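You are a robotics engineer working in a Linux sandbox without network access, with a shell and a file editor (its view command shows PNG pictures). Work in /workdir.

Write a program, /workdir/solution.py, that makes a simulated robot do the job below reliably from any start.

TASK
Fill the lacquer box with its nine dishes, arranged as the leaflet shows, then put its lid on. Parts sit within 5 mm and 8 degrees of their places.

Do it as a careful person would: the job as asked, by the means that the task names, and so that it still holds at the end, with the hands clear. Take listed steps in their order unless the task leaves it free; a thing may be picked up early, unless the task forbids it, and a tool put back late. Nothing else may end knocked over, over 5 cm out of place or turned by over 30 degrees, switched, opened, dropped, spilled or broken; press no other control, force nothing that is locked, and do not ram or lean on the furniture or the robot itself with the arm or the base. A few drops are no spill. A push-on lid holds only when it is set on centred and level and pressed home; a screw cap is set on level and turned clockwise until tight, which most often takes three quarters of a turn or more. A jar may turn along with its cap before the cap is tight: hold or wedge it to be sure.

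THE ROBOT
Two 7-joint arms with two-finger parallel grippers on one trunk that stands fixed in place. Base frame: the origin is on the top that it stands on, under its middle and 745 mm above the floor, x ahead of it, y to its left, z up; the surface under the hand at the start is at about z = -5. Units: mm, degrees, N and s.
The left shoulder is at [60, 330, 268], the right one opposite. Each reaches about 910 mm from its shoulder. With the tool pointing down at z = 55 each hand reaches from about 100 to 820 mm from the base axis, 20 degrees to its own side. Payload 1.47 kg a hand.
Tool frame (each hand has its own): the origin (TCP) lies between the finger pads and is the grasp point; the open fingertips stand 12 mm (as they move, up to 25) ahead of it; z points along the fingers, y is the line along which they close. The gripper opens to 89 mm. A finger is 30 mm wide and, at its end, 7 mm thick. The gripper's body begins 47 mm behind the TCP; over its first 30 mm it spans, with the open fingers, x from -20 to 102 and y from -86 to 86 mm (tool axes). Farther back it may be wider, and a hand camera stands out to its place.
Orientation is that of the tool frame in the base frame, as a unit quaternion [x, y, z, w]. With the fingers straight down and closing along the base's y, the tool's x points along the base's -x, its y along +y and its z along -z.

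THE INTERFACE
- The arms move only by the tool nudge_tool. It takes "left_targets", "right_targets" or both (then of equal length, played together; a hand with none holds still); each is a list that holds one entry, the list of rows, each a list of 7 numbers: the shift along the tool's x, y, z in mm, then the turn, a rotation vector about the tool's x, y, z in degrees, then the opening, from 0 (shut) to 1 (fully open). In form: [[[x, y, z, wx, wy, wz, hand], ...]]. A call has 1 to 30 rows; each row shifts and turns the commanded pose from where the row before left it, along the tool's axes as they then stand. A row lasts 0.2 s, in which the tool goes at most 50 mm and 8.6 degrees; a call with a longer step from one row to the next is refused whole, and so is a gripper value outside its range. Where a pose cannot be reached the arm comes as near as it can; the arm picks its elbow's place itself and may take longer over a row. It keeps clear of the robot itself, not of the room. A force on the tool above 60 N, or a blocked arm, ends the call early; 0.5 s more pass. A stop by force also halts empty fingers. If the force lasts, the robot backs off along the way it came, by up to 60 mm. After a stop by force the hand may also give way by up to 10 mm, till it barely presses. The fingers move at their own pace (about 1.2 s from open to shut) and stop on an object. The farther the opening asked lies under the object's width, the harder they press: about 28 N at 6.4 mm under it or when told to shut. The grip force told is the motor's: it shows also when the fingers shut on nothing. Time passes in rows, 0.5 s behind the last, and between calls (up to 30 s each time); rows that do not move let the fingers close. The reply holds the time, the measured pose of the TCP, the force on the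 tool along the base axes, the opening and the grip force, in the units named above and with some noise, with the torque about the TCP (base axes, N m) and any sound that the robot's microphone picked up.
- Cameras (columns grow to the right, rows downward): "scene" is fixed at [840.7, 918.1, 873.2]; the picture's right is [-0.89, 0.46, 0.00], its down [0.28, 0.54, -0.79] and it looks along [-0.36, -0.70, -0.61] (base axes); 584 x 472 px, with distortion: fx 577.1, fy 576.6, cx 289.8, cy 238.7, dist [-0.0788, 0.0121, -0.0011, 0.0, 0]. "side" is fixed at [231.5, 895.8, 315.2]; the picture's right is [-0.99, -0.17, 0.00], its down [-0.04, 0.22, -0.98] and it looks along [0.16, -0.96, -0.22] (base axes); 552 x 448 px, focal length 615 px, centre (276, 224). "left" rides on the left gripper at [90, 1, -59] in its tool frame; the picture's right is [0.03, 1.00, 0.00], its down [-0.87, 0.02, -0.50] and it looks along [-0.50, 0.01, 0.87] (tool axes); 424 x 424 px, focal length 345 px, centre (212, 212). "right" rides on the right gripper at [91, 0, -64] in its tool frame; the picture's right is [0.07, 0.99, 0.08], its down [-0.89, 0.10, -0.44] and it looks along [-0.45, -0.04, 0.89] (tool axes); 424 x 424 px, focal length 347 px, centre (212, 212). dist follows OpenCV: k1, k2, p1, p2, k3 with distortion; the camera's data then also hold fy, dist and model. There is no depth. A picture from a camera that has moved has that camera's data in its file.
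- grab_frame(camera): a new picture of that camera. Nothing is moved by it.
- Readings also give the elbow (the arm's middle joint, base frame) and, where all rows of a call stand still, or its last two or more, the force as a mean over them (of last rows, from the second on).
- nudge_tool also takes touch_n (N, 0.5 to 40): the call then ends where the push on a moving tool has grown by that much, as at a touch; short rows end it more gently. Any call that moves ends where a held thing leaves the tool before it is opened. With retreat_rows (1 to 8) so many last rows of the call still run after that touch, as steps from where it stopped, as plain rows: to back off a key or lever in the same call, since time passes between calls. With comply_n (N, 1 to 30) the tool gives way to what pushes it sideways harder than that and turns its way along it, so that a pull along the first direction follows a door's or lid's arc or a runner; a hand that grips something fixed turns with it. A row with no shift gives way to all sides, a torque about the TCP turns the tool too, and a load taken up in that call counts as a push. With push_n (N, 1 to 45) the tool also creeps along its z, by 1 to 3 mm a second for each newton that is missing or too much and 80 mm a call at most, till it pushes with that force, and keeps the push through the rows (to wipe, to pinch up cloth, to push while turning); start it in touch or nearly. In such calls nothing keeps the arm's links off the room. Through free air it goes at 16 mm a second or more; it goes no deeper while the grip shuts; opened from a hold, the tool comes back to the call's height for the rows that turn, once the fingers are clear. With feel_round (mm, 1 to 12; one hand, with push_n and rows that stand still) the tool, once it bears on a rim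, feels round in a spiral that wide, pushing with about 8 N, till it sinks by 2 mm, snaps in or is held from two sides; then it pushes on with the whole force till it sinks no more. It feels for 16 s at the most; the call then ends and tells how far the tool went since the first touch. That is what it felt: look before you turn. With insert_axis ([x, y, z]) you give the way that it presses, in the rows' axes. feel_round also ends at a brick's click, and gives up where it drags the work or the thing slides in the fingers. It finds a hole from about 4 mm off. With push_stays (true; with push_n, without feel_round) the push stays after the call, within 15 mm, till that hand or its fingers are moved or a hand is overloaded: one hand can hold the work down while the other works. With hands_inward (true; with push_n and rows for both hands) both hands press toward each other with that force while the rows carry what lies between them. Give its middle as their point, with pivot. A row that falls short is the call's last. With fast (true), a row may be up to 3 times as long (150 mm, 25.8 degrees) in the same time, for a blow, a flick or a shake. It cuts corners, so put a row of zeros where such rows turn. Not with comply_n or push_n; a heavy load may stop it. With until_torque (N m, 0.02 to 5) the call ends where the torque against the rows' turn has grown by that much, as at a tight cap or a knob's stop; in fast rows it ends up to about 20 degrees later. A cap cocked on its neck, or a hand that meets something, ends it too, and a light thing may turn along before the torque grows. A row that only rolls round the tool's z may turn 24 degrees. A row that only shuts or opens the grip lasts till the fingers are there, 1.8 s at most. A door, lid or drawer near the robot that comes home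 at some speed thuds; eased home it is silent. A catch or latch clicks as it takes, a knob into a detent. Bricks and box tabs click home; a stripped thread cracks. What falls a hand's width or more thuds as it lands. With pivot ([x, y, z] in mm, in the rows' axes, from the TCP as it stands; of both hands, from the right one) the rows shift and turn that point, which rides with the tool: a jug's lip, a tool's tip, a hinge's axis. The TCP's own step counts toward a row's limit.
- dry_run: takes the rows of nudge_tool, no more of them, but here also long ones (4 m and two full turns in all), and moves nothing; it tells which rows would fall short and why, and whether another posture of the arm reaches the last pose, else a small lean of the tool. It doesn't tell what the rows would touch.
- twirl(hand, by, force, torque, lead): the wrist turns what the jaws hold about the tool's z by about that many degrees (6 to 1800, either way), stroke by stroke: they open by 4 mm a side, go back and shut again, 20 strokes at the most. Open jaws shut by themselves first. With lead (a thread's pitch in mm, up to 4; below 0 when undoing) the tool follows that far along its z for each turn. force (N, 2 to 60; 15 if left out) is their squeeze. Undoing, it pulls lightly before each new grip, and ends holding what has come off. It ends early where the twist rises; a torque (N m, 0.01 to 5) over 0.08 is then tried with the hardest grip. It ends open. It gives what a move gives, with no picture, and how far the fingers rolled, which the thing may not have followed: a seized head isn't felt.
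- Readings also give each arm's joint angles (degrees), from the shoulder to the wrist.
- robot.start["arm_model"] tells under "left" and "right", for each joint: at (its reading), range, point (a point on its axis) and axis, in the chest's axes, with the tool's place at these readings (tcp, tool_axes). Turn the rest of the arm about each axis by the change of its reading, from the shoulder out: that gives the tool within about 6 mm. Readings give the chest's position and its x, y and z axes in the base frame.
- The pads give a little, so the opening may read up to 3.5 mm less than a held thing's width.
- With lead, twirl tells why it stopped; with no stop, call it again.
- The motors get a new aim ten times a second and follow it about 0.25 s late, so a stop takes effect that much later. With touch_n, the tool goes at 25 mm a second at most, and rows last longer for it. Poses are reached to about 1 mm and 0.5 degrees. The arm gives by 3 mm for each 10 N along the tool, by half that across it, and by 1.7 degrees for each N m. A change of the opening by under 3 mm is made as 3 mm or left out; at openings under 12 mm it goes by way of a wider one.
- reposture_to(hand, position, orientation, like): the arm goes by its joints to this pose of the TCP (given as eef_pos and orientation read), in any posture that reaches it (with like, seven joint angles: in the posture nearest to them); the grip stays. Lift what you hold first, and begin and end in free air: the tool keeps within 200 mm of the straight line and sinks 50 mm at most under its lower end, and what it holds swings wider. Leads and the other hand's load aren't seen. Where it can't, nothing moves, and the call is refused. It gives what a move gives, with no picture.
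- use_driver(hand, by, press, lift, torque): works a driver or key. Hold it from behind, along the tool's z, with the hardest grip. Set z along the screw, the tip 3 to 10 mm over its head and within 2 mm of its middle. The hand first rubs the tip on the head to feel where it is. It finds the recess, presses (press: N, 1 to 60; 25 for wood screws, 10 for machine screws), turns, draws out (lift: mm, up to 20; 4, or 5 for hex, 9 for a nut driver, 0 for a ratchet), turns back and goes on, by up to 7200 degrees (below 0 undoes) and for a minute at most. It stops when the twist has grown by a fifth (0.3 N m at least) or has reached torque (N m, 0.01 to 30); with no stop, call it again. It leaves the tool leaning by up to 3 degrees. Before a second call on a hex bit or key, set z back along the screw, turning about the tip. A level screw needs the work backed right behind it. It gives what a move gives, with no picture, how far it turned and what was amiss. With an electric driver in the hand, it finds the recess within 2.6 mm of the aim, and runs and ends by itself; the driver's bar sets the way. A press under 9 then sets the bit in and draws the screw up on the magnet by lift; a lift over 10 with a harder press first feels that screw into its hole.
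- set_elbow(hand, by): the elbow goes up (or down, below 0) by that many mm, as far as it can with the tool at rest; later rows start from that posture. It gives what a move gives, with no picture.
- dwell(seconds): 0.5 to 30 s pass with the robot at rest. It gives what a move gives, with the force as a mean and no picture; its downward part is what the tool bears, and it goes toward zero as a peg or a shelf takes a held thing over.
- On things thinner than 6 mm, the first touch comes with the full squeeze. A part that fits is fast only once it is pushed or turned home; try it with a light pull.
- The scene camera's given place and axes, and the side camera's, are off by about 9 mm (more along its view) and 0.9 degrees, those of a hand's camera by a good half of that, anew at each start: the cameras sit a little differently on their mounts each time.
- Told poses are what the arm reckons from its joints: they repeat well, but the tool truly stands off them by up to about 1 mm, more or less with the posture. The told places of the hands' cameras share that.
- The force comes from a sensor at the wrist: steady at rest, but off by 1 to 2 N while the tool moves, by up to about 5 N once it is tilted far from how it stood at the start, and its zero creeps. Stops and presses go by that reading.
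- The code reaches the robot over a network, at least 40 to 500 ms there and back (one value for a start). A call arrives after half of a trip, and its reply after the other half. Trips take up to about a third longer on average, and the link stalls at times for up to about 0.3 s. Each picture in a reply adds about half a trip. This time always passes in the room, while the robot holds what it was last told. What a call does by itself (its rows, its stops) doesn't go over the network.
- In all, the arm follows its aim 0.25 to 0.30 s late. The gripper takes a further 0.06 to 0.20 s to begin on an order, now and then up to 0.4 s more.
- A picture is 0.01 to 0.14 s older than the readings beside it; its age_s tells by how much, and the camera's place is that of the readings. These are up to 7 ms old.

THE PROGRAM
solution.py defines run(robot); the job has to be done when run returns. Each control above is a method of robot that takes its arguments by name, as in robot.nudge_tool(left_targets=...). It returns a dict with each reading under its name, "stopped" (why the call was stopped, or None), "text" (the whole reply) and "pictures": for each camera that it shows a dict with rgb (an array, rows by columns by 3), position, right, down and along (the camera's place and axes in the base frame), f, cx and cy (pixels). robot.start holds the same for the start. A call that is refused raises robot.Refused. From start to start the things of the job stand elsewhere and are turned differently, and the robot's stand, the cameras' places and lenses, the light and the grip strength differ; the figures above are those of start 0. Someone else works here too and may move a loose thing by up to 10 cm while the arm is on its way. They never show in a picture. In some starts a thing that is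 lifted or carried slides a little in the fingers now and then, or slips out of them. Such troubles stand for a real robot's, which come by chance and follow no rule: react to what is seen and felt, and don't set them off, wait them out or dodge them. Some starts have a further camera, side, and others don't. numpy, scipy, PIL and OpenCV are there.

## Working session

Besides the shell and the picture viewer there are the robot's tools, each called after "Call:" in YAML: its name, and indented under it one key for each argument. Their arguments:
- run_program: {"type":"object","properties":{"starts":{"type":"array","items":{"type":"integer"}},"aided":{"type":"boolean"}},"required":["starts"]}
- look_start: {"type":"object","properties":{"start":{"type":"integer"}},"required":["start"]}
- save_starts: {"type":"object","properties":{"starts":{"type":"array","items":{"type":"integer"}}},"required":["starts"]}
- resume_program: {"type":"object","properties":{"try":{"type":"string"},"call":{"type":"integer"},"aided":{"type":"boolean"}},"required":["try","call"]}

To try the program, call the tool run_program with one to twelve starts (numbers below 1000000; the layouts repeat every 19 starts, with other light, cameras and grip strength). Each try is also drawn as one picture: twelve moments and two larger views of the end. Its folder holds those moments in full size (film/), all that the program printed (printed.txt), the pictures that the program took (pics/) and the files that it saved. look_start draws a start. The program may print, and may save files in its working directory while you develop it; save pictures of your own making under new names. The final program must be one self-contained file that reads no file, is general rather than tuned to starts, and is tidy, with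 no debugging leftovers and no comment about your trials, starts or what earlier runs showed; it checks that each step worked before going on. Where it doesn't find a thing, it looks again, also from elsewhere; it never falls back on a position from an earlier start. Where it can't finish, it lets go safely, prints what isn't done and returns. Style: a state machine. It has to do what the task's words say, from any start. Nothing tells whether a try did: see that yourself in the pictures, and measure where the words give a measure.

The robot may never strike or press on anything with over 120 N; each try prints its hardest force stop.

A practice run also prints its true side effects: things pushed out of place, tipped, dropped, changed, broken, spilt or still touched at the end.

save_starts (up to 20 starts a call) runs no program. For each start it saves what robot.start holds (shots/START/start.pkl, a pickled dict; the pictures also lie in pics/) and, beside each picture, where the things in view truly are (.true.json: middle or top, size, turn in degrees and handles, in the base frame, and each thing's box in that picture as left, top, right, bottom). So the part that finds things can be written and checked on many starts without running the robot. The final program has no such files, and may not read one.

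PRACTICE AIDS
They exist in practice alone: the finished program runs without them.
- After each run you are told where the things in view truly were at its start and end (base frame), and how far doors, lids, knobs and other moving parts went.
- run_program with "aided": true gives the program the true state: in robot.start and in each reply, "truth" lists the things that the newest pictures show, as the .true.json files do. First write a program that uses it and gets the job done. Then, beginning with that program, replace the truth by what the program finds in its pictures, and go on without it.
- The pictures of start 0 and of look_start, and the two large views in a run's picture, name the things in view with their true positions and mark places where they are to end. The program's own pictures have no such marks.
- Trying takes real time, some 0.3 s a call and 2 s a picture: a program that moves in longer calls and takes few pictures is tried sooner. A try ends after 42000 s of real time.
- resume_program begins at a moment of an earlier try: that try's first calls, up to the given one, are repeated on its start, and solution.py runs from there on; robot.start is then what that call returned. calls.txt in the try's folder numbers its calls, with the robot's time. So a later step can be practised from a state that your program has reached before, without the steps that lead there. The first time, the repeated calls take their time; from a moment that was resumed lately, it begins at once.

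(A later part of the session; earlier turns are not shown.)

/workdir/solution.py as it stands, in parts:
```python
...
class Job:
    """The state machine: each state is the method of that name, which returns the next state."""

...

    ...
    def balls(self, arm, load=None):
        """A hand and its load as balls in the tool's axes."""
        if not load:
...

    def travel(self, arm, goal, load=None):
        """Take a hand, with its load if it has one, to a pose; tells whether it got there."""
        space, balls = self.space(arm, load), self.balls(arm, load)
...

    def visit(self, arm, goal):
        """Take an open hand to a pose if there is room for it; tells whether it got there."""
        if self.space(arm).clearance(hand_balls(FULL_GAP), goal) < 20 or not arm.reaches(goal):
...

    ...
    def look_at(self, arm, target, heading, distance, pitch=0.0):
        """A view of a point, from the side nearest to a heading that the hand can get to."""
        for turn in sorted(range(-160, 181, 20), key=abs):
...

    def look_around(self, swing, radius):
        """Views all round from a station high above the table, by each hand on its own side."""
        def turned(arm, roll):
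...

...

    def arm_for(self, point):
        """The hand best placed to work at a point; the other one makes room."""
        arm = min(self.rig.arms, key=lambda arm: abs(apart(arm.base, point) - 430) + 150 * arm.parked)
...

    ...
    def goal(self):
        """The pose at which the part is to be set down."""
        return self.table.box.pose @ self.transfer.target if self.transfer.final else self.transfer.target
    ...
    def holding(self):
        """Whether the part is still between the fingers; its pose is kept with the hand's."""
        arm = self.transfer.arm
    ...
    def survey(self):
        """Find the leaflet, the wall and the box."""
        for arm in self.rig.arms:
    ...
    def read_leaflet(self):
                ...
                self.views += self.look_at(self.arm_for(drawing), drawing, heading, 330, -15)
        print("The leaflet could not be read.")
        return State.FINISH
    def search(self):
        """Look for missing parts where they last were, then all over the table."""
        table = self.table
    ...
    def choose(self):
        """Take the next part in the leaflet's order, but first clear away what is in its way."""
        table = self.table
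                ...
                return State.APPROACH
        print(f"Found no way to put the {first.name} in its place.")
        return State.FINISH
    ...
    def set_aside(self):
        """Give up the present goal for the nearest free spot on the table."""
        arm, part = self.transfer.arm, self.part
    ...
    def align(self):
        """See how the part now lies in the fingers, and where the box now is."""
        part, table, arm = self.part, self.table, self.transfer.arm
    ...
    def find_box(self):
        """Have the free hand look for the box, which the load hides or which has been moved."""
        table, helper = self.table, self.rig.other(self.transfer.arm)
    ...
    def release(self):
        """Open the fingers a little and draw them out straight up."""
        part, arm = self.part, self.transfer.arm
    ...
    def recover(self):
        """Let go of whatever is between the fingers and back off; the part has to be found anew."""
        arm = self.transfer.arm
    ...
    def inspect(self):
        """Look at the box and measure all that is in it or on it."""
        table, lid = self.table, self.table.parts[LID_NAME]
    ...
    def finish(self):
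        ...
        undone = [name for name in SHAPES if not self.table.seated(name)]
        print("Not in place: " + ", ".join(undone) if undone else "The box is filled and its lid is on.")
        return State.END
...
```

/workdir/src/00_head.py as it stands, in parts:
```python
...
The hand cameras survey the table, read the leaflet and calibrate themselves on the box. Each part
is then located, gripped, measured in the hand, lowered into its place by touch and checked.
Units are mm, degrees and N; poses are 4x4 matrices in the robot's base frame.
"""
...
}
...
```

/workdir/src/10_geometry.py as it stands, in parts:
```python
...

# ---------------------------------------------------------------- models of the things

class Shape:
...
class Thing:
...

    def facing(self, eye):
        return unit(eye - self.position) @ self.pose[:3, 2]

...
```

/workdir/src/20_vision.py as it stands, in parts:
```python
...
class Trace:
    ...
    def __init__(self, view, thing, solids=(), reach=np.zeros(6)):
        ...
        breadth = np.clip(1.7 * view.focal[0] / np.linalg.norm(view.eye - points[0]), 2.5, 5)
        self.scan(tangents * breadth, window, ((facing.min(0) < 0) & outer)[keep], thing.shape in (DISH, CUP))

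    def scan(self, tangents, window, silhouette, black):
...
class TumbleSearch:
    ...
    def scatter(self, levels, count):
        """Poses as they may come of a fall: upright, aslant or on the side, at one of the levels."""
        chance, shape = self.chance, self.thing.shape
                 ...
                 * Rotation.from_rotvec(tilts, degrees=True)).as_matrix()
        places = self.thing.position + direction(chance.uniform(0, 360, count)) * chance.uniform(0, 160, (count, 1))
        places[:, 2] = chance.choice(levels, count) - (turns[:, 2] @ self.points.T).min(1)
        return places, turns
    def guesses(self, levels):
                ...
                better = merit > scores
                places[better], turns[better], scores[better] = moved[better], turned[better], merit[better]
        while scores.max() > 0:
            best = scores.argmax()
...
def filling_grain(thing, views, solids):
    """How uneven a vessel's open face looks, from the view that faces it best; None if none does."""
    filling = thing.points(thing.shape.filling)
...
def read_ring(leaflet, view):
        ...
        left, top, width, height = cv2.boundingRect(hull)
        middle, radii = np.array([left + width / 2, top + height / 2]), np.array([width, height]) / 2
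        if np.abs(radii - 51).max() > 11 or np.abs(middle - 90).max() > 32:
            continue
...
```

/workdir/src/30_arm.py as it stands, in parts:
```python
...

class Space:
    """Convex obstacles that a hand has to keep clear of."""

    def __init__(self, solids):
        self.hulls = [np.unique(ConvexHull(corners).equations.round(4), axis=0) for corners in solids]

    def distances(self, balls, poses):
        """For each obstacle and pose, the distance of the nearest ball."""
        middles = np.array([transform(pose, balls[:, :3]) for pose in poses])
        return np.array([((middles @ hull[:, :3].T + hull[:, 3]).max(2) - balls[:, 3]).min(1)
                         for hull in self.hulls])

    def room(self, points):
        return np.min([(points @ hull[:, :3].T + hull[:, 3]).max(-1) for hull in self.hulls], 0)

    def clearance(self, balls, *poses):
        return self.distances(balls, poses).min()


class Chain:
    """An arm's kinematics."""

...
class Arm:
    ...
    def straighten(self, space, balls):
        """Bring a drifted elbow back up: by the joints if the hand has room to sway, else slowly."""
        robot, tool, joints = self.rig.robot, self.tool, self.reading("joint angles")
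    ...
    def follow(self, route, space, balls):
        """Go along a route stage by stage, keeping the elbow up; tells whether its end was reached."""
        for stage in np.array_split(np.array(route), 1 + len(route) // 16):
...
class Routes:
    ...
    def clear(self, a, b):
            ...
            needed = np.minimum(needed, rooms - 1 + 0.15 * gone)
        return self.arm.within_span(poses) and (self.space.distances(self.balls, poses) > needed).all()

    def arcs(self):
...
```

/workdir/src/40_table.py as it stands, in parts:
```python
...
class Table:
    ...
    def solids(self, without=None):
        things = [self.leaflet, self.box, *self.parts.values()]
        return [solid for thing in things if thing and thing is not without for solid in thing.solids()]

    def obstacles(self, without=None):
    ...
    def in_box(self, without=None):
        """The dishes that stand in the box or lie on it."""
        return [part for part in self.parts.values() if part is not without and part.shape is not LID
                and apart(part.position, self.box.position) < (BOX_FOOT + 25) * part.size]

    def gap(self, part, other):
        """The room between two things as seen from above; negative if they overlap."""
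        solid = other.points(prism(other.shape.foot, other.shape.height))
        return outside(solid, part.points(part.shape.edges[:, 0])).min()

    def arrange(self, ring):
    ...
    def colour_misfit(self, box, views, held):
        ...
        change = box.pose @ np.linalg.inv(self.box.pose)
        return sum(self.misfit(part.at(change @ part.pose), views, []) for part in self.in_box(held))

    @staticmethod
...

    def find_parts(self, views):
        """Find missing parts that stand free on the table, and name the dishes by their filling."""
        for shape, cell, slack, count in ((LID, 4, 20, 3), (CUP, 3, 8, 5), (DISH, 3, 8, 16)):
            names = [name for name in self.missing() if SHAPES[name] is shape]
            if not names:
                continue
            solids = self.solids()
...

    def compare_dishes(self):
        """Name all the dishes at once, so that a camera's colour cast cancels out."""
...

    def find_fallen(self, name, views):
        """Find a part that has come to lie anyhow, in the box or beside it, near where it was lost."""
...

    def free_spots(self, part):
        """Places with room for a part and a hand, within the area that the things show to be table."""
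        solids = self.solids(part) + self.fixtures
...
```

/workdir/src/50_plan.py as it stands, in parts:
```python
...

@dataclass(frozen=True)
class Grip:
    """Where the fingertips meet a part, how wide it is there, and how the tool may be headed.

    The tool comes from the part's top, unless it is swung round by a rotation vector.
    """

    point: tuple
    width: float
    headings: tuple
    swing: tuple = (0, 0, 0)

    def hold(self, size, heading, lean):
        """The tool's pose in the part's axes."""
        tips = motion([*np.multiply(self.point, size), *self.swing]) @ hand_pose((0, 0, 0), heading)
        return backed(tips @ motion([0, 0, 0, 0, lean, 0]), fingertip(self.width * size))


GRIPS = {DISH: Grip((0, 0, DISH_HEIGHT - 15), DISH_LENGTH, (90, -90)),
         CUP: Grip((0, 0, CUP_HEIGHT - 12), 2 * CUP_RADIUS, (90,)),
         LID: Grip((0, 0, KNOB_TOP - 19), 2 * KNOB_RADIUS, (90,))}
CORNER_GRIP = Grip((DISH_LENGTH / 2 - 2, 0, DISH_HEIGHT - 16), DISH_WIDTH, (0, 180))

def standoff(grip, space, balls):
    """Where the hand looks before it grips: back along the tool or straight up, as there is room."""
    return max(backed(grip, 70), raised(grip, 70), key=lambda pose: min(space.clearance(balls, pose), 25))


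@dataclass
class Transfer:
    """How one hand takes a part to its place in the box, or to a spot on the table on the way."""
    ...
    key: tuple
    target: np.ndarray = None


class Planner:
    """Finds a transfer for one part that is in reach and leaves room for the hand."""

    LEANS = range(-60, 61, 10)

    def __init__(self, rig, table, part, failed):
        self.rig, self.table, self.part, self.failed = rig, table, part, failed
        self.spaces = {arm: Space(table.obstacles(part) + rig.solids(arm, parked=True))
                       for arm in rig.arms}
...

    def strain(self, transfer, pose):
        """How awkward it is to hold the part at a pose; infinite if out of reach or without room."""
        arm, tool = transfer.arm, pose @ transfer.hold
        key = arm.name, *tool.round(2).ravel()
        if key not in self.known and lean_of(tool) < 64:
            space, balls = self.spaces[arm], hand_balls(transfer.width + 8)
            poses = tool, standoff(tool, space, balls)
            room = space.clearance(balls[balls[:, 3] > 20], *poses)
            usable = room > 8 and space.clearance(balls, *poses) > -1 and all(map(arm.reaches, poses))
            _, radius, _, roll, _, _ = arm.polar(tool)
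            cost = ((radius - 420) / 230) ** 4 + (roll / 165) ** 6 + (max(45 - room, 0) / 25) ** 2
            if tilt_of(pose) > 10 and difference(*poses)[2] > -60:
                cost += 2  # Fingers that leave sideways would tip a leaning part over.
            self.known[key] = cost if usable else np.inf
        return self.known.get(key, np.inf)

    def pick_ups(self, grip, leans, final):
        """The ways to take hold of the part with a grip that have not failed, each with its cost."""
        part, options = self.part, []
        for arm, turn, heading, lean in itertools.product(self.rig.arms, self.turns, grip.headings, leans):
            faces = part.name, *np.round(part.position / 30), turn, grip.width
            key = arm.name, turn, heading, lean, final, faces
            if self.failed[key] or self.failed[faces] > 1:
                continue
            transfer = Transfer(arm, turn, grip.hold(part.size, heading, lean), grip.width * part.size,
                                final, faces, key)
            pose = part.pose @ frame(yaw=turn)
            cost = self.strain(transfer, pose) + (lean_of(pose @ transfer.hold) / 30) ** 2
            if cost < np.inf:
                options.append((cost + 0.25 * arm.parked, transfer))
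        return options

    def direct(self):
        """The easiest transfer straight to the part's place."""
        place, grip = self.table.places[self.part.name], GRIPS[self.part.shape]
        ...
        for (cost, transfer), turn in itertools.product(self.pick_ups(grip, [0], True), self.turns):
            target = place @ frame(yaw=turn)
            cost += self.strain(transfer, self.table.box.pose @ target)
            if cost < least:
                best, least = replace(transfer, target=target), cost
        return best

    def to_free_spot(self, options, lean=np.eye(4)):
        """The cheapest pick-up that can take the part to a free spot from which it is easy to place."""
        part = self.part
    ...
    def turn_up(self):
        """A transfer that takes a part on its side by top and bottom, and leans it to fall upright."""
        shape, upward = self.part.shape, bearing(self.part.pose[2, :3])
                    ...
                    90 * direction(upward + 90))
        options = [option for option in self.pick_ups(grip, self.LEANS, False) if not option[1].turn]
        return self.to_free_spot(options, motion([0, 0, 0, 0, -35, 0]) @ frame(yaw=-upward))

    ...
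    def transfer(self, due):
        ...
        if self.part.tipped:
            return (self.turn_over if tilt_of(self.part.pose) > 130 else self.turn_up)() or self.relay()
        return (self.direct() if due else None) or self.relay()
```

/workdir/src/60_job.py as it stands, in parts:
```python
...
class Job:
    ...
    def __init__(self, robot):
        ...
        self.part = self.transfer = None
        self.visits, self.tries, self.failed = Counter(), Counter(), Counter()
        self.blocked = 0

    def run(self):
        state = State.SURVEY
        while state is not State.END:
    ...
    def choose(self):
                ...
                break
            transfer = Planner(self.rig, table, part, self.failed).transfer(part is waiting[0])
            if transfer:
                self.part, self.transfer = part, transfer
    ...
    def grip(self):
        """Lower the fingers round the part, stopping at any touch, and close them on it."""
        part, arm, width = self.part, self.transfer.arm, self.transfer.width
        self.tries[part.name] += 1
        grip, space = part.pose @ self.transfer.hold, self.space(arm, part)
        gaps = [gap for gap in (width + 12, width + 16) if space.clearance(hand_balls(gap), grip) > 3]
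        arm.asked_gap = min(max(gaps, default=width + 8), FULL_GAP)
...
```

```bash
cd /workdir/dev; awk '$1>=335 && $1<=425' ../runs/023_start78/trace.txt | cut -c1-420 | tail -14; python calls.py 023_start78 372 392 | cut -c1-130
```

```text
373 648s inspect>CHOOS 0.74 0.74 wa0.76 wa0.73 ap0.68 ap0.60 po0.65 po0.64 be0.71 be0.71 gi0.83 gi0.82 se0.68 se0.68 [ 0.6 -1.4  0.  -0.4  0. ] terr[ 0.4  0.6 -1.6 -0.2] worst 2.8 
373 648s choose>APPRO  == rice dish ('right', 0, 90, 0, True) tilt 0 
382 665s approach>GRIP ri0.73 ri0.72 terr[ 0.1  0.1 -0.8 -0.4] 
391 682s align>LOWER ri0.74 ri0.74 0.61 slid[ 0.4 -0.  -0.3 -0.3 -0.1  0.1] terr[0.  0.3 0.2 0.3]tilt1 box terr[-0.6  0.6 -0.8  0.3] 
395 690s lower>RELEA  [ 0.7  0.9  0.7 -0.3  0.1] touch6.3
399 695s inspect>CHOOS 0.70 0.70 wa0.72 wa0.72 ap0.51 ap0.46 po0.57 po0.64 be0.55 be0.56 gi0.62 gi0.68 ri0.66 ri0.70 [ 0.7  2.7  0.  -0.   0. ] terr[ 0.3  1.7 -1.6 -0. ] worst 2.8 
399 695s choose>APPRO  == jujube dish ('right', 0, -90, 0, True) tilt 0 
402 699s approach>GRIP ju0.73 ju0.73 terr[-0.1 -0.5 -0.8  0.6] 
423 711s carry>SET_A   !right short[11.7 -3.8 -0.7  0.3  0.2 -6.4] at[ 74.  612.9  88.5  14.8  -0.    0. ]  8: the arm would meet the other arm; short b !notravel right [ 74. 602.  88.   9.  -0.  -0.]>[ 74. 613.  89.  15.  -0.   0.]
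423 711s set_aside>CARRY   
424 713s carry>SET_A   !right short[  0.   -0.1 -45.9  -0.   -0.   -0. ] at[ 73.6 602.2 134.9   8.8  -0.3  -0.1]  1: the arm would meet the other arm; short b
424 713s set_aside>CARRY   
425 714s carry>SET_A   !right short[ -0.1   0.2 -47.1  -0.   -0.   -0. ] at[ 73.6 602.1 136.    8.9  -0.3  -0.1]  1: the arm would meet the other arm; short b
425 714s set_aside>CARRY   
372 repos l 0 [301. 204. 184.] [ 34. -38.   2. 158. -12.  61.  98.] g 88.3 [-1.  0.  0.] 
373 grab_frame {'camera': 'left'}
374 nudge l 10 [345. 387. 257.] [ 30. -51. -31. 148. -27.  75.  28.] g 88.3 [-1.  0. -0.] 
375 repos l 0 [345. 388. 257.] [-11. -43.  -0. 149.  -0.  68.   2.] g 88.3 [-1.  0. -0.] 
376 nudge l 9 [189. 555. 329.] [-11. -53. -29. 135. -23.  94. -62.] g 88.3 [-0.  0. -1.] 
377 repos l 0 [190. 555. 329.] [-57. -43.  -2. 136.  -1.  87. -89.] g 88.3 [-0.  0. -0.] 
378 nudge r 12 [ 306. -351.  216.] [ -19.  -48.   12.  156.    9.   71. -123.] g 76.4 [ 0. -0.  0.] 
379 nudge r 12 [ 210. -149.  101.] [  27.  -42.   29.  171.   25.   50. -156.] g 76.4 [-0. -0.  0.] 
380 repos r 0 [ 210. -149.  101.] [  51.  -38.   -1.  172.   -1.   46. -138.] g 76.4 [ 0. -0. -0.] 
381 grab_frame {'camera': 'right'}
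382 dry_run every row is in reach
383 nudge r 3 [ 208. -148.   71.] [  52.  -32.   -1.  175.   -1.   37. -138.] g 72.4 [ 0. -0. -0.] 
384 nudge r 10 [ 208. -148.   32.] [  52.  -20.   -1.  176.   -1.   24. -138.] g 72.4 [ 0. -0.  0.] 
385 nudge r 3 [ 208. -148.   33.] [  52.  -20.   -1.  176.   -1.   23. -138.] g 56.4 [ 0. -0.  1.] 
386 nudge r 2 [ 208. -148.   48.] [  52.  -25.   -1.  176.   -1.   29. -138.] g 56.4 [ 0. -0. -0.] 
387 nudge r 11 [245. -60.  90.] [ 41. -14.  15. 156.   6.  37. -72.] g 56.4 [ 0.  0. -0.] 
388 nudge r 11 [272.  58.  90.] [ 40.   8.  22. 133.  -5.  39.  24.] g 56.4 [ 0. -0. -0.] 
389 repos r 0 [272.  59.  91.] [ 60.   7.   2. 133.  -1.  39.  21.] g 56.4 [ 0. -0. -0.] 
390 nudge r 11 [278. 171.  90.] [ 71.  24.  -4. 109.   2.  47.  98.] g 56.4 [0. 0. 0.] 
391 grab_frame {'camera': 'right'}
```

```bash
cd /workdir/dev; cat > e1.py <<'E'
from ed import *
sub('job','''        """Lower the fingers round the part, stopping at any touch, and close them on it."""''','''        """Lower the fingers round the part, stopping at any touch, close them on it and lift."""''')
sub('job','''                self.blocked = 0
                return State.CARRY
''','''                self.blocked = 0
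                arm.move(self.lifted(arm.tool), pace=8)
                return State.CARRY
''')
sub('job','''        """Lift the part and bring it above its goal."""
        arm = self.transfer.arm
        arrived = (arm.move(self.lifted(arm.tool), pace=8)
                   and self.travel(arm, self.above_goal(self.hover_height()), self.part))
''','''        """Bring the part above its goal."""
        arrived = self.travel(self.transfer.arm, self.above_goal(self.hover_height()), self.part)
''')
sub('job','''        self.tries[part.name] += 1
        spots = [spot''','''        self.tries[part.name] += 1
        self.given_up[self.transfer.placing] += self.transfer.final
        spots = [spot''')
sub('job','''        self.visits, self.tries, self.failed = Counter(), Counter(), Counter()
''','''        self.visits, self.tries = Counter(), Counter()
        self.failed, self.given_up = Counter(), Counter()
''')
sub('job','''            transfer = Planner(self.rig, table, part, self.failed).transfer(part is waiting[0])
''','''            planner = Planner(self.rig, table, part, self.failed, self.given_up)
            transfer = planner.transfer(due=part is waiting[0])
''')
sub('plan','''    target: np.ndarray = None
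''','''    target: np.ndarray = None

    @property
    def placing(self):
        """Which part is set down, by which hand and with the hand headed which way."""
        return self.faces[0], self.arm.name, round(yaw_of(self.target @ self.hold) / 45) % 8
''')
sub('plan','''    def __init__(self, rig, table, part, failed):
        self.rig, self.table, self.part, self.failed = rig, table, part, failed
''','''    def __init__(self, rig, table, part, failed, given_up):
        self.rig, self.table, self.part = rig, table, part
        self.failed, self.given_up = failed, given_up
''')
sub('plan','''            target = place @ frame(yaw=turn)
            cost += self.strain(transfer, self.table.box.pose @ target)
            if cost < least:
                best, least = replace(transfer, target=target), cost
''','''            transfer = replace(transfer, target=place @ frame(yaw=turn))
            cost += self.strain(transfer, self.table.box.pose @ transfer.target)
            cost += 4 * self.given_up[transfer.placing]
            if cost < least:
                best, least = transfer, cost
''')
E
python e1.py; grep -n "Planner(" *.py
```

```text
e1.py:24:sub('job','''            transfer = Planner(self.rig, table, part, self.failed).transfer(part is waiting[0])
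e1.py:25:''','''            planner = Planner(self.rig, table, part, self.failed, self.given_up)
falltest.py:14:        tr=Planner(j.rig,t,f,Counter()).transfer(True)
```

```bash
cd /workdir; sed -i 's/Counter()).transfer/Counter(),Counter()).transfer/' dev/falltest.py; awk 'length>100{print FILENAME":"FNR":"length}' src/*.py | sed 's/src\///' | tr '\n' ' '; python -c "import black" ; python -c "import yapf"; python -c "import autopep8"; python --version
```

```text
20_vision.py:111:110 20_vision.py:389:101 20_vision.py:397:116 20_vision.py:415:108 20_vision.py:492:101 20_vision.py:529:101 30_arm.py:44:102 30_arm.py:212:101 30_arm.py:227:103 30_arm.py:265:103 40_table.py:30:104 40_table.py:40:101 40_table.py:116:101 40_table.py:141:104 40_table.py:151:109 40_table.py:171:103 40_table.py:173:103 40_table.py:202:103 50_plan.py:28:101 50_plan.py:29:106 50_plan.py:65:101 50_plan.py:72:102 50_plan.py:81:101 50_plan.py:83:107 50_plan.py:88:103 50_plan.py:114:104 50_plan.py:140:103 50_plan.py:145:101 50_plan.py:158:104 60_job.py:64:102 60_job.py:105:102 60_job.py:114:106 60_job.py:140:102 60_job.py:207:104 60_job.py:223:101 60_job.py:229:101 60_job.py:248:102 60_job.py:284:106 60_job.py:293:103 60_job.py:327:101 60_job.py:331:103 60_job.py:354:117 60_job.py:379:106 60_job.py:395:105 Python 3.13.15Traceback (most recent call last):
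  File "<string>", line 1, in <module>
    import black
ModuleNotFoundError: No module named 'black'
Traceback (most recent call last):
  File "<string>", line 1, in <module>
    import yapf
ModuleNotFoundError: No module named 'yapf'
Traceback (most recent call last):
  File "<string>", line 1, in <module>
    import autopep8
ModuleNotFoundError: No module named 'autopep8'
```

```bash
cd /workdir/dev; cp -r ../src /tmp/src_backup; cat > e1.py <<'E'
from ed import *
sub('head','''is then located, gripped, measured in the hand, lowered into its place by touch and checked.
''','''is then located, gripped, measured in the hand, lowered into its place by touch and checked. A part
that has been moved or has slipped from the fingers is looked for, set upright and taken again.
''')
# ---- vision
sub('vis','''        self.scan(tangents * breadth, window, ((facing.min(0) < 0) & outer)[keep], thing.shape in (DISH, CUP))
''','''        silhouette = ((facing.min(0) < 0) & outer)[keep]
        self.scan(tangents * breadth, window, silhouette, black=thing.shape in (DISH, CUP))
''')
sub('vis','''"""Poses as they may come of a fall: upright, aslant or on the side, at one of the levels."""''','''"""Poses that may come of a fall: upright, aslant or on the side, at one of the levels."""''')
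sub('vis','''        places = self.thing.position + direction(chance.uniform(0, 360, count)) * chance.uniform(0, 160, (count, 1))
''','''        offsets = direction(chance.uniform(0, 360, count)) * chance.uniform(0, 160, (count, 1))
        places = self.thing.position + offsets
''')
sub('vis','''                places[better], turns[better], scores[better] = moved[better], turned[better], merit[better]
''','''                places[better], turns[better] = moved[better], turned[better]
                scores[better] = merit[better]
''')
sub('vis','''"""How uneven a vessel's open face looks, from the view that faces it best; None if none does."""''','''"""How uneven a vessel's top looks from the view that faces it best; None if none does."""''')
sub('vis','''        middle, radii = np.array([left + width / 2, top + height / 2]), np.array([width, height]) / 2
''','''        radii = np.array([width, height]) / 2
        middle = radii + [left, top]
''')
# ---- Space belongs to the geometry
s=open('/workdir/src/30_arm.py').read(); i=s.index('class Space:'); j=s.index('class Chain:')
open('/workdir/src/30_arm.py','w').write(s[:i]+s[j:])
sub('geo','''# ---------------------------------------------------------------- models of the things
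''','''class Space:
    """A set of convex obstacles."""

    def __init__(self, solids):
        self.hulls = [np.unique(ConvexHull(solid).equations.round(4), axis=0) for solid in solids]

    def distances(self, balls, poses):
        """For each obstacle and each pose of a set of balls, the distance of the nearest ball."""
        middles = np.array([transform(pose, balls[:, :3]) for pose in poses])
        return np.array([((middles @ hull[:, :3].T + hull[:, 3]).max(2) - balls[:, 3]).min(1)
                         for hull in self.hulls])

    def clearance(self, balls, *poses):
        return self.distances(balls, poses).min()

    def room(self, points):
        return np.min([(points @ hull[:, :3].T + hull[:, 3]).max(-1) for hull in self.hulls], 0)


# ---------------------------------------------------------------- models of the things
''')
# ---- arm
sub('arm','''"""Bring a drifted elbow back up: by the joints if the hand has room to sway, else slowly."""''','''"""Bring a drifted elbow back up: by the joints if the hand may sway, else with it still."""''')
sub('arm','''"""Go along a route stage by stage, keeping the elbow up; tells whether its end was reached."""''','''"""Go along a route in stages, keeping the elbow up; tells whether its end was reached."""''')
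sub('arm','''        return self.arm.within_span(poses) and (self.space.distances(self.balls, poses) > needed).all()
''','''        return (self.arm.within_span(poses)
                and (self.space.distances(self.balls, poses) > needed).all())
''')
# ---- table
sub('table','''        things = [self.leaflet, self.box, *self.parts.values()]
        return [solid for thing in things if thing and thing is not without for solid in thing.solids()]
''','''        things = filter(None, [self.leaflet, self.box, *self.parts.values()])
        return [solid for thing in things if thing is not without for solid in thing.solids()]
''')
sub('table','''        return [part for part in self.parts.values() if part is not without and part.shape is not LID
                and apart(part.position, self.box.position) < (BOX_FOOT + 25) * part.size]

    def gap(self, part, other):
        """The room between two things as seen from above; negative if they overlap."""
        solid = other.points(prism(other.shape.foot, other.shape.height))
        return outside(solid, part.points(part.shape.edges[:, 0])).min()
''','''        return [part for part in self.parts.values()
                if part is not without and part.shape is not LID
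                and apart(part.position, self.box.position) < (BOX_FOOT + 25) * part.size]
''')
sub('geo','''    def facing(self, eye):
''','''    def gap_to(self, other):
        """The room between two things as seen from above; negative if they overlap."""
        solid = other.points(prism(other.shape.foot, other.shape.height))
        return outside(solid, self.points(self.shape.edges[:, 0])).min()

    def facing(self, eye):
''')
sub('table','''        return sum(self.misfit(part.at(change @ part.pose), views, []) for part in self.in_box(held))
''','''        moved = [part.at(change @ part.pose) for part in self.in_box(held)]
        return sum(self.misfit(part, views, []) for part in moved)
''')
between('table','    def find_parts(self, views):','    def compare_dishes(','''    def find_standing(self, shape, views, solids):
        """All things of a shape that stand free on the table, away from the known solids."""
        cell, slack, count = {LID: (4, 20, 3), CUP: (3, 8, 5), DISH: (3, 8, 16)}[shape]
        chart = Chart((380, 0), (540, 850), cell, solids + self.fixtures + [self.wall])
        found = []
        for guess in find_outlines(shape, [self.box.size], views, solids, chart, self.level, count):
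            thing = fit(guess, views, [slack, slack, 0, 0, 0, 12], solids)
            if thing.quality > FOUND and mostly_seen(thing, views, solids):
                thing.quality += guess.quality
                found.append(thing)
        return [thing for thing in found
                if not any(other.quality > thing.quality for other in found
                           if apart(other.position, thing.position) < 40)]

    def find_parts(self, views):
        """Find missing parts that stand free on the table, and name the dishes by their filling."""
        for shape in (LID, CUP, DISH):
            names, solids = [name for name in self.missing() if SHAPES[name] is shape], self.solids()
            found = self.find_standing(shape, views, solids) if names else []
            misfits = np.zeros((len(found), len(names)))
            for row, dish in zip(misfits, found if shape is DISH else []):
                dish.tone = filling_tone(dish, views, solids)
                row[:] = [9 if dish.tone is None else np.linalg.norm(dish.tone - FILLINGS[name])
                          for name in names]
            costs = 4 * misfits ** 2 - np.array([thing.quality for thing in found])[:, None]
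            for i, j in zip(*linear_sum_assignment(costs)):
                if misfits[i, j] < 0.55:
                    self.add(found[i], names[j])

''')
sub('table','''            names, solids = [name for name in self.missing() if SHAPES[name] is shape], self.solids()
''','''            names = [name for name in self.missing() if SHAPES[name] is shape]
            solids = self.solids()
''')
between('table','    def find_fallen(self, name, views):','    def free_spots(','''    def tumbled_pose(self, part, views):
        """The pose of a lost part's outline, whichever side is up; None if it is not seen."""
        solids = self.solids()
        heights = np.array([0, BOX_FLOOR, RIM_HEIGHT, BOX_FLOOR + DISH_HEIGHT])
        levels = self.level + part.size * heights
        known = [] if part.shape is LID else [self.box, *self.parts.values()]
        guesses = TumbleSearch(part, views, known, self.leaflet.solids()).guesses(levels)
        best, most = None, 0.72
        for guess in itertools.islice(guesses, 14):
            seen = fit(guess, views, [3, 3, 3, 5, 5, 5], solids)
            count = sum(trace.count for trace in traces_of(seen, views, solids))
            merit = guess.quality + seen.quality * count / (count + 30)
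            if merit > most and seen.quality > CONFIRMED:
                best, most = seen, merit
        if best is None:
            return None
        best = min(best, best.flipped(), key=lambda way: tilt_of(way.pose))
        if tilt_of(best.pose) < 12:
            level = levels[np.abs(levels - best.position[2]).argmin()]
            flat = best.at(frame([*best.position[:2], level], yaw_of(best.pose)))
            flat = fit(flat, views, [5, 5, 0, 0, 0, 4], solids)
            best = flat if flat.quality > best.quality - 0.12 else best
        return best.pose

    def find_fallen(self, name, views):
        """Find a part that lies anyhow near where it was lost; its filling tells top from bottom."""
        part, solids = self.lost[name], self.solids()
        pose = self.tumbled_pose(part, views)
        if pose is None:
            return
        part.pose = pose
        if part.shape is not LID:
            grains = [filling_grain(way, views, solids) for way in (part, part.flipped())]
            if part.tipped and None in grains and len(views) < 6:
                return
            unseen = 0.16 if part.tipped else 0.09 + 0.1 * self.misfit(part, views, solids)
            if (grains[1] or unseen) > (grains[0] or unseen):
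                part = part.flipped()
        self.add(part, name)

''')
sub('table','''"""Find a part that lies anyhow near where it was lost; its filling tells top from bottom."""''','''"""Find a part that lies anyhow near where it was lost; its filling shows its top."""''')
sub('table','''"""Places with room for a part and a hand, within the area that the things show to be table."""''','''"""Places with room for a part and a hand, within the area that things have stood on."""''')
# ---- plan
between('plan','def standoff(','@dataclass\nclass Transfer','''def standoff(grip, space, balls):
    """Where a hand stands before and after a grip: back along the tool, or else straight up."""
    return max(backed(grip, 70), raised(grip, 70),
               key=lambda pose: min(space.clearance(balls, pose), 25))


''')
between('plan','@dataclass\nclass Transfer','class Planner:','''@dataclass
class Transfer:
    """How one hand takes a part to its place in the box, or to a spot on the table on the way."""

    name: str
    arm: Arm
    turn: float  # which of a symmetric part's equal headings counts as its own
    hold: np.ndarray  # the tool's pose in the part's axes
    width: float
    final: bool
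    faces: tuple  # tells which sides of the part, lying where, are gripped
    key: tuple  # tells this pick-up from all others
    target: np.ndarray = None  # in the box's axes if final, else in the base frame

    @property
    def placing(self):
        """Which part is set down, by which hand and with the hand headed which way."""
        return self.name, self.arm.name, round(yaw_of(self.target @ self.hold) / 45) % 8


''')
between('plan','    def strain(self','    def direct(self','''    def strain(self, transfer, pose):
        """How awkward it is to hold the part at a pose; infinite without reach or room."""
        arm, tool = transfer.arm, pose @ transfer.hold
        key = arm.name, *tool.round(2).ravel()
        if key not in self.known and lean_of(tool) < 64:
            space, balls = self.spaces[arm], hand_balls(transfer.width + 8)
            poses = tool, standoff(tool, space, balls)
            room = space.clearance(balls[balls[:, 3] > 20], *poses)
            clear = room > 8 and space.clearance(balls, *poses) > -1
            _, radius, _, roll, _, _ = arm.polar(tool)
            cost = ((radius - 420) / 230) ** 4 + (roll / 165) ** 6 + (max(45 - room, 0) / 25) ** 2
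            if tilt_of(pose) > 10 and difference(*poses)[2] > -60:
                cost += 2  # Fingers that leave sideways would tip a leaning part over.
            self.known[key] = cost if clear and all(map(arm.reaches, poses)) else np.inf
        return self.known.get(key, np.inf)

    def pick_ups(self, grip, leans, final):
        """The ways to take the part with a grip that have not failed, each with its cost."""
        part, options = self.part, []
        ways = itertools.product(self.rig.arms, self.turns, grip.headings, leans)
        for arm, turn, heading, lean in ways:
            faces = part.name, *np.round(part.position / 30), turn, grip.width
            key = arm.name, turn, heading, lean, final, faces
            if self.failed[key] or self.failed[faces] > 1:
                continue
            pose, hold = part.pose @ frame(yaw=turn), grip.hold(part.size, heading, lean)
            width = grip.width * part.size
            transfer = Transfer(part.name, arm, turn, hold, width, final, faces, key)
            cost = self.strain(transfer, pose) + (lean_of(pose @ hold) / 30) ** 2
            if cost < np.inf:
                options.append((cost + 0.25 * arm.parked, transfer))
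        return options

''')
sub('plan','''"""The cheapest pick-up that can take the part to a free spot from which it is easy to place."""''','''"""The cheapest pick-up that can set the part down in a free spot, within easy reach."""''')
sub('plan','''"""A transfer that takes a part on its side by top and bottom, and leans it to fall upright."""''','''"""A transfer that takes a tipped part by top and bottom and leans it to settle upright."""''')
sub('plan','''        options = [option for option in self.pick_ups(grip, self.LEANS, False) if not option[1].turn]
''','''        options = [(cost, transfer) for cost, transfer in self.pick_ups(grip, self.LEANS, False)
                   if not transfer.turn]
''')
sub('plan','''            return (self.turn_over if tilt_of(self.part.pose) > 130 else self.turn_up)() or self.relay()
        return (self.direct() if due else None) or self.relay()
''','''            best = self.turn_over() if tilt_of(self.part.pose) > 130 else self.turn_up()
        else:
            best = self.direct() if due else None
        return best or self.relay()
''')
E
python e1.py; cat > ../src/60_job.py <<'E'
# ---------------------------------------------------------------- the job

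class State(Enum):
    SURVEY = auto()
    CALIBRATE = auto()
    READ_LEAFLET = auto()
    SEARCH = auto()
    CHOOSE = auto()
    APPROACH = auto()
    GRIP = auto()
    CARRY = auto()
    SET_ASIDE = auto()
    ALIGN = auto()
    FIND_BOX = auto()
    LOWER = auto()
    RELEASE = auto()
    RECOVER = auto()
    INSPECT = auto()
    FINISH = auto()
    END = auto()


class Job:
    """The state machine: each state is the method of that name, which returns the next state."""

    STATIONS = ((-29, 265), (65, 300), (10, 450), (-65, 270))
    VISITS = {State.SURVEY: 4, State.CALIBRATE: 4, State.SEARCH: 40, State.CHOOSE: 100}
    TRIES_PER_PART, TRIES_TO_LOWER = 14, 7

    def __init__(self, robot):
        self.rig = Rig(robot)
        self.table = Table(self.rig)
        self.views = []
        self.part = self.transfer = None
        self.visits, self.tries = Counter(), Counter()
        self.failed, self.given_up = Counter(), Counter()
        self.blocked = 0

    def run(self):
        state = State.SURVEY
        while state is not State.END:
            self.visits[state] += 1
            if self.visits[state] > self.VISITS.get(state, np.inf):
                state = State.FINISH
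            try:
                state = getattr(self, state.name.lower())()
            except self.rig.robot.Refused as refusal:
                print("The robot refused a call:", refusal)
                state = State.END if state is State.FINISH else State.FINISH
        undone = ", ".join(name for name in SHAPES if not self.table.seated(name))
        print(f"Not in place: {undone}." if undone else "The box is filled and its lid is on.")

    # ---- moving and looking

    def space(self, arm, load=None):
        return Space(self.table.obstacles(load) + self.rig.solids(arm))

    def balls(self, arm, load=None):
        """A hand and its load as balls in the tool's axes."""
        if not load:
            return hand_balls(max(arm.gap, arm.asked_gap))
        points = load.at(np.linalg.inv(self.transfer.hold)).points(load.shape.edges[::3, 0])
        return np.vstack([hand_balls(self.transfer.width), np.pad(points, ((0, 0), (0, 1)))])

    def travel(self, arm, goal, load=None):
        """Take a hand, with its load if it has one, to a pose; tells whether it got there."""
        space, balls = self.space(arm, load), self.balls(arm, load)
        for retry in range(3):
            routes = itertools.islice(Routes(arm, arm.tool, goal, space, balls), 0, 30, 2)
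            route = next((way for way in routes if not retry or arm.can_follow(way[:16])), None)
            if route is None or (load and not arm.gripping):
                break
            if arm.follow(route, space, balls):
                return True
            if arm.stopped:
                break
        return False

    def visit(self, arm, goal):
        """Take an open hand to a pose if there is room for it; tells whether it got there."""
        if self.space(arm).clearance(hand_balls(FULL_GAP), goal) < 20 or not arm.reaches(goal):
            return False
        arm.asked_gap = FULL_GAP
        return self.travel(arm, goal)

    def park(self, arm):
        for swing, roll in itertools.product((60, 40, 80, 20, 0), (-90, 90, -135, 135)):
            goal = arm.pose_at(swing * arm.side, 260, 330, roll * arm.side)
            if not arm.parked and self.visit(arm, goal):
                arm.home = goal

    def look_at(self, arm, target, heading, distance, pitch):
        """A view of a point, from the side nearest to a heading that the hand can get to."""
        for turn in sorted(range(-160, 181, 20), key=abs):
            if self.visit(arm, viewpoint(target, heading + turn, distance, pitch)):
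                return [arm.look()]
        return []

    def look_around(self, swing, radius):
        """Views all round from a station high above the table, by each hand on its own side."""
        def turned(arm, roll):
            return self.visit(arm, arm.pose_at(swing * arm.side, radius, 430, roll * arm.side))

        for arm in self.rig.arms:
            turned(arm, -144)
        return [arm.look() for arm in self.rig.arms for roll in range(-144, 145, 72)
                if turned(arm, roll)]

    def arm_for(self, point):
        """The hand best placed to work at a point; the other one makes room."""
        arm = min(self.rig.arms,
                  key=lambda arm: abs(apart(arm.base, point) - 430) + 150 * arm.parked)
        self.park(self.rig.other(arm))
        return arm

    # ---- the part in the hand

    @property
    def goal(self):
        """The pose at which the part is to be set down."""
        target = self.transfer.target
        return self.table.box.pose @ target if self.transfer.final else target

    @property
    def hover_height(self):
        if not self.transfer.final:
            return 25.0
        return (CUP_HEIGHT if self.part.shape is LID else DISH_HEIGHT) * self.part.size + 20

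    def above_goal(self, height, shift=(0, 0, 0)):
        return frame(UP * height + shift) @ self.goal @ self.transfer.hold

    def lifted(self, grip):
        return raised(grip, CUP_HEIGHT if self.part.gap_to(self.table.box) < 0 else 15)

    def holding(self):
        """Whether the part is still between the fingers; its pose is kept with the hand's."""
        arm = self.transfer.arm
        self.part.pose = arm.tool @ np.linalg.inv(self.transfer.hold)
        return arm.gripping

    def way_down(self):
        """Heights and shifts that lead to just above the goal, off to a new side after each block.

        A dish enters where it has most room, and passes the rim a little inward of its place.
        """
        part, entry = self.part, self.hover_height - 16
        stride = 2.5 if part.shape is LID else 0.7
        first = direction(137.0 * self.blocked) * np.clip(stride * (self.blocked - 1), 0, 2.5)
        if not self.transfer.final:
            return [(2.5, first)]
        if part.shape is not LID:
            outline = part.at(self.goal).points(Shape(part.shape.outline, 0, 0, 2.0).edges[:, 0])
            first = first + self.table.way_in(part, outline)
        inward = -self.goal[:3, 0]
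        second = first + inward * max(5.0 - first @ inward, 0) if part.shape is DISH else first
        return [(entry, first), (entry - 11, first), (entry - 16, second), (2.5, second)]

    def rest_load(self):
        """Lower the part straight down until something bears it."""
        arm = self.transfer.arm
        if self.holding():
            depth = self.part.position[2] - self.table.level + 5
            arm.move(raised(arm.tool, -depth), pace=3, touch_n=3)

    # ---- states

    def survey(self):
        """Find the leaflet, the wall and the box."""
        table = self.table
        for arm in self.rig.arms:
            arm.move(raised(arm.tool, max(330 - arm.tool[2, 3], 0)))
        self.views = self.look_around(-29 if self.visits[State.SURVEY] < 3 else 0, 265)
        leaflet, contrast = find_leaflet(self.views, Chart((450, 0), (550, 800), 8), table.level)
        if contrast < 0.22:
            return State.SURVEY
        table.leaflet, table.wall = leaflet, find_wall(leaflet, self.views)
        table.find_box(self.views)
        return State.CALIBRATE if table.box else State.SURVEY

    def calibrate(self):
        """Look at the box from several sides with each hand, to correct the cameras' mounts."""
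        box = self.table.box
        rounds = ((120, 260, 22), (60, 300, -15), (0, 330, 0), (-60, 260, 22), (-120, 300, -15))
        for arm in self.rig.arms:
            self.park(self.rig.other(arm))
            for roll, distance, pitch in rounds:
                heading = bearing(box.position - arm.base) + roll * arm.side
                self.views += self.look_at(arm, box.position, heading, distance, pitch)
        return State.READ_LEAFLET if calibrate(box, self.views) else State.SURVEY

    def read_leaflet(self):
        """Read the arrangement until one reading has two views more than all others together."""
        leaflet = self.table.leaflet
        for turn in (0, 25, -25, 50, None):
            rings = Counter(filter(None, (read_ring(leaflet, view) for view in self.views)))
            for ring, votes in rings.items():
                if 2 * votes - rings.total() >= 2:
                    self.table.arrange(ring)
                    self.table.find_parts(self.views)
                    return State.SEARCH
            if turn is not None:
                drawing = leaflet.points(*Leaflet.RING)
                heading = yaw_of(leaflet.pose) + 180 + turn
                self.views += self.look_at(self.arm_for(drawing), drawing, heading, 330, -15)
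        print("The leaflet could not be read.")
        return State.FINISH

    def search(self):
        """Look for missing parts where they last were, then all over the table."""
        table = self.table
        for name, part in list(table.lost.items()):
            views = []
            for turn, pitch in ((0, 8), (120, -8), (-120, -8), (-60, -15), (60, -15), (160, -15)):
                if name not in table.lost:
                    break
                spot = part.position * [1, 1, 0]
                arm = self.arm_for(spot)
                views += self.look_at(arm, spot, bearing(spot - arm.base) + turn, 330, pitch)
                if views and apart(spot, table.box.position) < 200:
                    table.follow_box(views)
                table.find_parts(views)
                if name in table.lost and len(views) > 2:
                    table.find_fallen(name, views)
        for station in self.STATIONS[0 if table.lost else 1:]:
            if table.missing():
                table.find_parts(self.look_around(*station))
        if table.missing():
            print(f"Not found: {', '.join(table.missing())}.")
            return State.FINISH
        if self.visits[State.SEARCH] == 1:
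            table.compare_dishes()
        return State.CHOOSE

    def choose(self):
        """Take the next part in the leaflet's order, but first clear away what is in its way."""
        table = self.table
        waiting = [table.parts[name] for name in table.places if not table.seated(name)]
        if not waiting:
            return State.FINISH
        strays = [part for part in waiting
                  if part.gap_to(table.box) < (-5 if part.shape is LID else 5)]
        first = max(strays, key=lambda part: part.position[2], default=waiting[0])
        beside = [part for part in table.parts.values() if part is not first
                  and LID not in (part.shape, first.shape) and part.gap_to(first) < 30]
        for part in [first, *sorted(beside, key=lambda part: part.gap_to(first))]:
            if self.tries[part.name] > self.TRIES_PER_PART:
                break
            planner = Planner(self.rig, table, part, self.failed, self.given_up)
            transfer = planner.transfer(due=part is waiting[0])
            if transfer:
                self.part, self.transfer = part, transfer
                return State.APPROACH
        print(f"Found no way to put the {first.name} in its place.")
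        return State.FINISH

    def approach(self):
        """Go above the part, see exactly where it is and check that the arm can go on from here."""
        part, transfer, arm = self.part, self.transfer, self.transfer.arm
        self.park(self.rig.other(arm))
        grip, space = part.pose @ frame(yaw=transfer.turn) @ transfer.hold, self.space(arm, part)
        hover = self.above_goal(self.hover_height)
        routes = Routes(arm, self.lifted(grip), hover, space, self.balls(arm, part))
        route = next(iter(routes), None)
        arm.asked_gap = np.clip(transfer.width + 20, 70, FULL_GAP)
        if route and self.travel(arm, standoff(grip, space, hand_balls(transfer.width + 8))):
            level = tilt_of(part.pose) < 1 and part.position[2] < self.table.level + 12
            reach = [10, 10, 0, 0, 0, 8] if level else [4, 4, 4, 5, 5, 5]
            if not self.table.follow_part(part, [arm.look()], reach):
                self.table.forget(part)
                return State.SEARCH
            if arm.can_follow([grip, *route, self.above_goal(0)]):
                part.pose = part.pose @ frame(yaw=transfer.turn)
                return State.GRIP
        self.failed[transfer.key] += 1
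        return State.CHOOSE

    def grip(self):
        """Lower the fingers round the part, stopping at any touch, close them on it and lift."""
        part, arm, width = self.part, self.transfer.arm, self.transfer.width
        self.tries[part.name] += 1
        grip, space = part.pose @ self.transfer.hold, self.space(arm, part)
        plays = [play for play in (12, 16) if space.clearance(hand_balls(width + play), grip) > 3]
        arm.asked_gap = min(width + max(plays, default=8), FULL_GAP)
        away = unit((standoff(grip, space, hand_balls(width + 8)) - grip)[:3, 3])
        if arm.move(frame(40 * away) @ grip, pace=12):
            arm.move(grip, pace=4, touch_n=4)
        short = (arm.tool - grip)[:3, 3] @ away
        if short < 7.5:
            self.transfer.hold = np.linalg.inv(part.pose) @ frame(short * away) @ grip
            arm.set_gap(width - 9)
            if abs(arm.gap - width) < 4:
                self.failed.clear()
                self.blocked = 0
                arm.move(self.lifted(arm.tool), pace=8)
                return State.CARRY
        self.failed[self.transfer.faces] += 1
        return State.RECOVER

    def carry(self):
        """Bring the part above its goal."""
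        arrived = self.travel(self.transfer.arm, self.above_goal(self.hover_height), self.part)
        if not self.holding():
            return State.RECOVER
        return State.ALIGN if arrived else State.SET_ASIDE

    def set_aside(self):
        """Give up the present goal for the nearest free spot on the table."""
        arm, part = self.transfer.arm, self.part
        self.tries[part.name] += 1
        self.given_up[self.transfer.placing] += self.transfer.final
        spots = [spot for spot in self.table.free_spots(part)
                 if 240 < apart(spot, arm.base) < 650 and apart(spot, self.goal[:3, 3]) > 100]
        if not spots or self.tries[part.name] > self.TRIES_PER_PART + 2:
            self.rest_load()
            return State.RECOVER
        spot = min(spots, key=lambda spot: apart(spot, part.position))
        yaw = yaw_of(part.pose) + bearing(spot - arm.base) - bearing(part.position - arm.base)
        self.transfer = replace(self.transfer, target=frame(spot, yaw), final=False)
        self.blocked = 0
        return State.CARRY

    def align(self):
        """See how the part now lies in the fingers, and where the box now is."""
        part, table, arm = self.part, self.table, self.transfer.arm
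        view = arm.look()
        pinched = np.abs(self.transfer.hold[:3, 1]) > 0.7
        reach = np.r_[np.where(pinched, 1, [8, 8, 15]), np.where(pinched, 14, 0.7)]
        seen = refit(part, [view], reach)
        if seen.quality > 0.3:
            part.pose = seen.pose
            self.transfer.hold = np.linalg.inv(seen.pose) @ arm.tool
        if not self.transfer.final:
            return State.LOWER
        if part.shape is not LID:
            box = fit(table.box, [view], [2.5, 2.5, 0, 0, 0, 1], table.solids(table.box))
            if box.quality > CONFIRMED and np.abs(difference(box.pose, table.box.pose)).max() < 3:
                table.move_box(box, part)
                return State.LOWER
        return State.FIND_BOX

    def find_box(self):
        """Have the free hand look for the box, which the load hides or which has been moved."""
        table, helper = self.table, self.rig.other(self.transfer.arm)
        before = table.box.at(table.box.pose)
        for turn in (40, -40):
            heading = bearing(helper.base - before.position) + turn * helper.side
            views = self.look_at(helper, before.position, heading, 470, -18)
            if table.follow_box(views, self.part):
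                break
        else:
            self.park(helper)
            return State.SET_ASIDE
        if np.abs(difference(before.pose, table.box.pose)).max() > 3:
            self.park(helper)
            return State.CARRY
        if self.blocked < 2:
            # The earlier measurement was made from closer up and is the better one.
            table.move_box(before, self.part)
        return State.LOWER

    def lower(self):
        """Feel the way down, slide into the place and set the part down; back up if blocked."""
        part, arm, path = self.part, self.transfer.arm, self.way_down()
        poses, lid = [self.above_goal(*point) for point in path], part.shape is LID
        free = all(arm.move(*stage, pace=3, touch_n=3) for stage in (poses[:1], poses[1:]) if stage)
        if free:
            arm.move(raised(poses[-1], -0.5) if lid else self.above_goal(2.0), pace=2)
            arm.move(raised(arm.tool, -8), pace=1, touch_n=6 if lid else 3)
        if not self.holding():
            return State.RECOVER
        height = part.position[2] - self.goal[2, 3]
        if free or height < 4:
            return State.RELEASE if tilt_of(self.goal) < 10 else State.RECOVER
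        self.blocked += 1
        arm.move(raised(arm.tool, self.hover_height - height), pace=8)
        if not self.holding():
            return State.RECOVER
        tries = self.TRIES_TO_LOWER if self.transfer.final else 2
        return State.ALIGN if self.blocked < tries else State.SET_ASIDE

    def release(self):
        """Open the fingers a little and draw them out straight up."""
        part, arm = self.part, self.transfer.arm
        part.pose = frame([*part.position[:2], self.goal[2, 3]], yaw_of(part.pose))
        arm.set_gap(self.transfer.width + 8)
        arm.move(raised(arm.tool, 45), pace=12)
        return State.INSPECT

    def recover(self):
        """Let go of whatever is between the fingers and back off; the part has to be found anew."""
        arm = self.transfer.arm
        arm.set_gap(max(arm.gap + 4, self.transfer.width + 8))
        arm.move(standoff(arm.tool, self.space(arm, self.part), self.balls(arm)), pace=15)
        self.table.forget(self.part)
        return State.SEARCH

    def inspect(self):
        """Look at the box and measure all that is in it or on it."""
        table, lid = self.table, self.table.parts[LID_NAME]
        arm = self.arm_for(table.box.position)
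        closed = apart(lid.position, table.box.position) < BOX_FOOT
        doubtful = [lid] if closed else table.in_box()
        for turn, distance in ((0, 255), (100, 400)):
            heading = yaw_of(arm.tool) + turn
            views = self.look_at(arm, table.box.position + UP * 20, heading, distance, 12)
            if closed or table.follow_box(views):
                reach = [5, 5, 16, 5, 5, 4] if closed else [4, 4, 0, 0, 0, 5]
                doubtful = [part for part in doubtful if not table.follow_part(part, views, reach)]
                if not doubtful:
                    return State.CHOOSE
        for part in doubtful:
            table.forget(part)
        return State.SEARCH

    def finish(self):
        """Set down what may still be held and take the hands clear."""
        if self.transfer and self.transfer.arm.gripping:
            self.rest_load()
            self.recover()
        for arm in self.rig.arms:
            self.park(arm)
        return State.END


def run(robot):
    Job(robot).run()
E
cat > e1.py <<'E'
from ed import *
sub('arm','''    @property
    def parked(self):''','''    @property
    def gripping(self):
        return self.gap > self.asked_gap + 2.5

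    @property
    def parked(self):''')
E
python e1.py; cd ..; awk 'length>100{print FILENAME":"FNR":"length}' src/*.py; dev/build.sh dev/trace.py dev/exp7.py dev/hooks.py
python - <<'E'
import ast,re,glob
src='\n'.join(open(f).read() for f in sorted(glob.glob('/workdir/src/*.py')))
t=ast.parse(src); names=set()
for n in ast.walk(t):
    if isinstance(n,(ast.FunctionDef,ast.ClassDef)): names.add(n.name)
    elif isinstance(n,ast.Name) and isinstance(n.ctx,ast.Store): names.add(n.id)
    elif isinstance(n,ast.Attribute) and isinstance(n.ctx,ast.Store): names.add(n.attr)
    elif isinstance(n,ast.alias): names.add(n.asname or n.name)
used={n.id for n in ast.walk(t) if isinstance(n,ast.Name) and isinstance(n.ctx,ast.Load)}|{n.attr for n in ast.walk(t) if isinstance(n,ast.Attribute) and isinstance(n.ctx,ast.Load)}
print('unused',sorted(names-used))
for f in ast.walk(t):
    if isinstance(f,ast.FunctionDef):
        st={n.id for n in ast.walk(f) if isinstance(n,ast.Name) and isinstance(n.ctx,ast.Store)}|{a.arg for a in f.args.args}
        ld={n.id for n in ast.walk(f) if isinstance(n,ast.Name) and isinstance(n.ctx,ast.Load)}
        if st-ld-{'_'}: print(f.name,st-ld-{'_'})
E
```

```text
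unused ['_', '__init__', '__iter__', 'align', 'approach', 'carry', 'choose', 'finish', 'inspect', 'read_leaflet', 'release', 'search', 'set_aside', 'survey']
```

```bash
cd /workdir/dev; cat > t.py <<'E'
import pickle,numpy as np,glob
out=[]
for p in sorted(glob.glob('/workdir/runs/02[03]*/log.pkl')):
    L=pickle.load(open(p,'rb')); F=[]
    for n,k,r in L:
        if n=='nudge_tool' and not isinstance(r,str):
            h='left' if 'left_targets' in k else 'right'; g=k[h+'_targets'][0][-1][6]*88.8
            if r[h+'_finger_gap']>g+2.5: F.append(r[h+'_grasp_force'])
    if F: out.append(f"{p.split('/')[3][9:]}:{np.sort(F)[:2].round()},{np.median(F):.0f}")
print(' '.join(out))
E
python t.py
```

```text
57:[22. 22.],23 58:[22. 22.],23 62:[22. 22.],24 63:[23. 24.],25 65:[22. 22.],23 66:[22. 22.],24 67:[21. 21.],23 68:[23. 23.],24 69:[22. 22.],23 71:[22. 22.],25 72:[22. 22.],27 73:[22. 22.],23 76:[20. 20.],22 78:[22. 22.],24 89:[23. 23.],24
```

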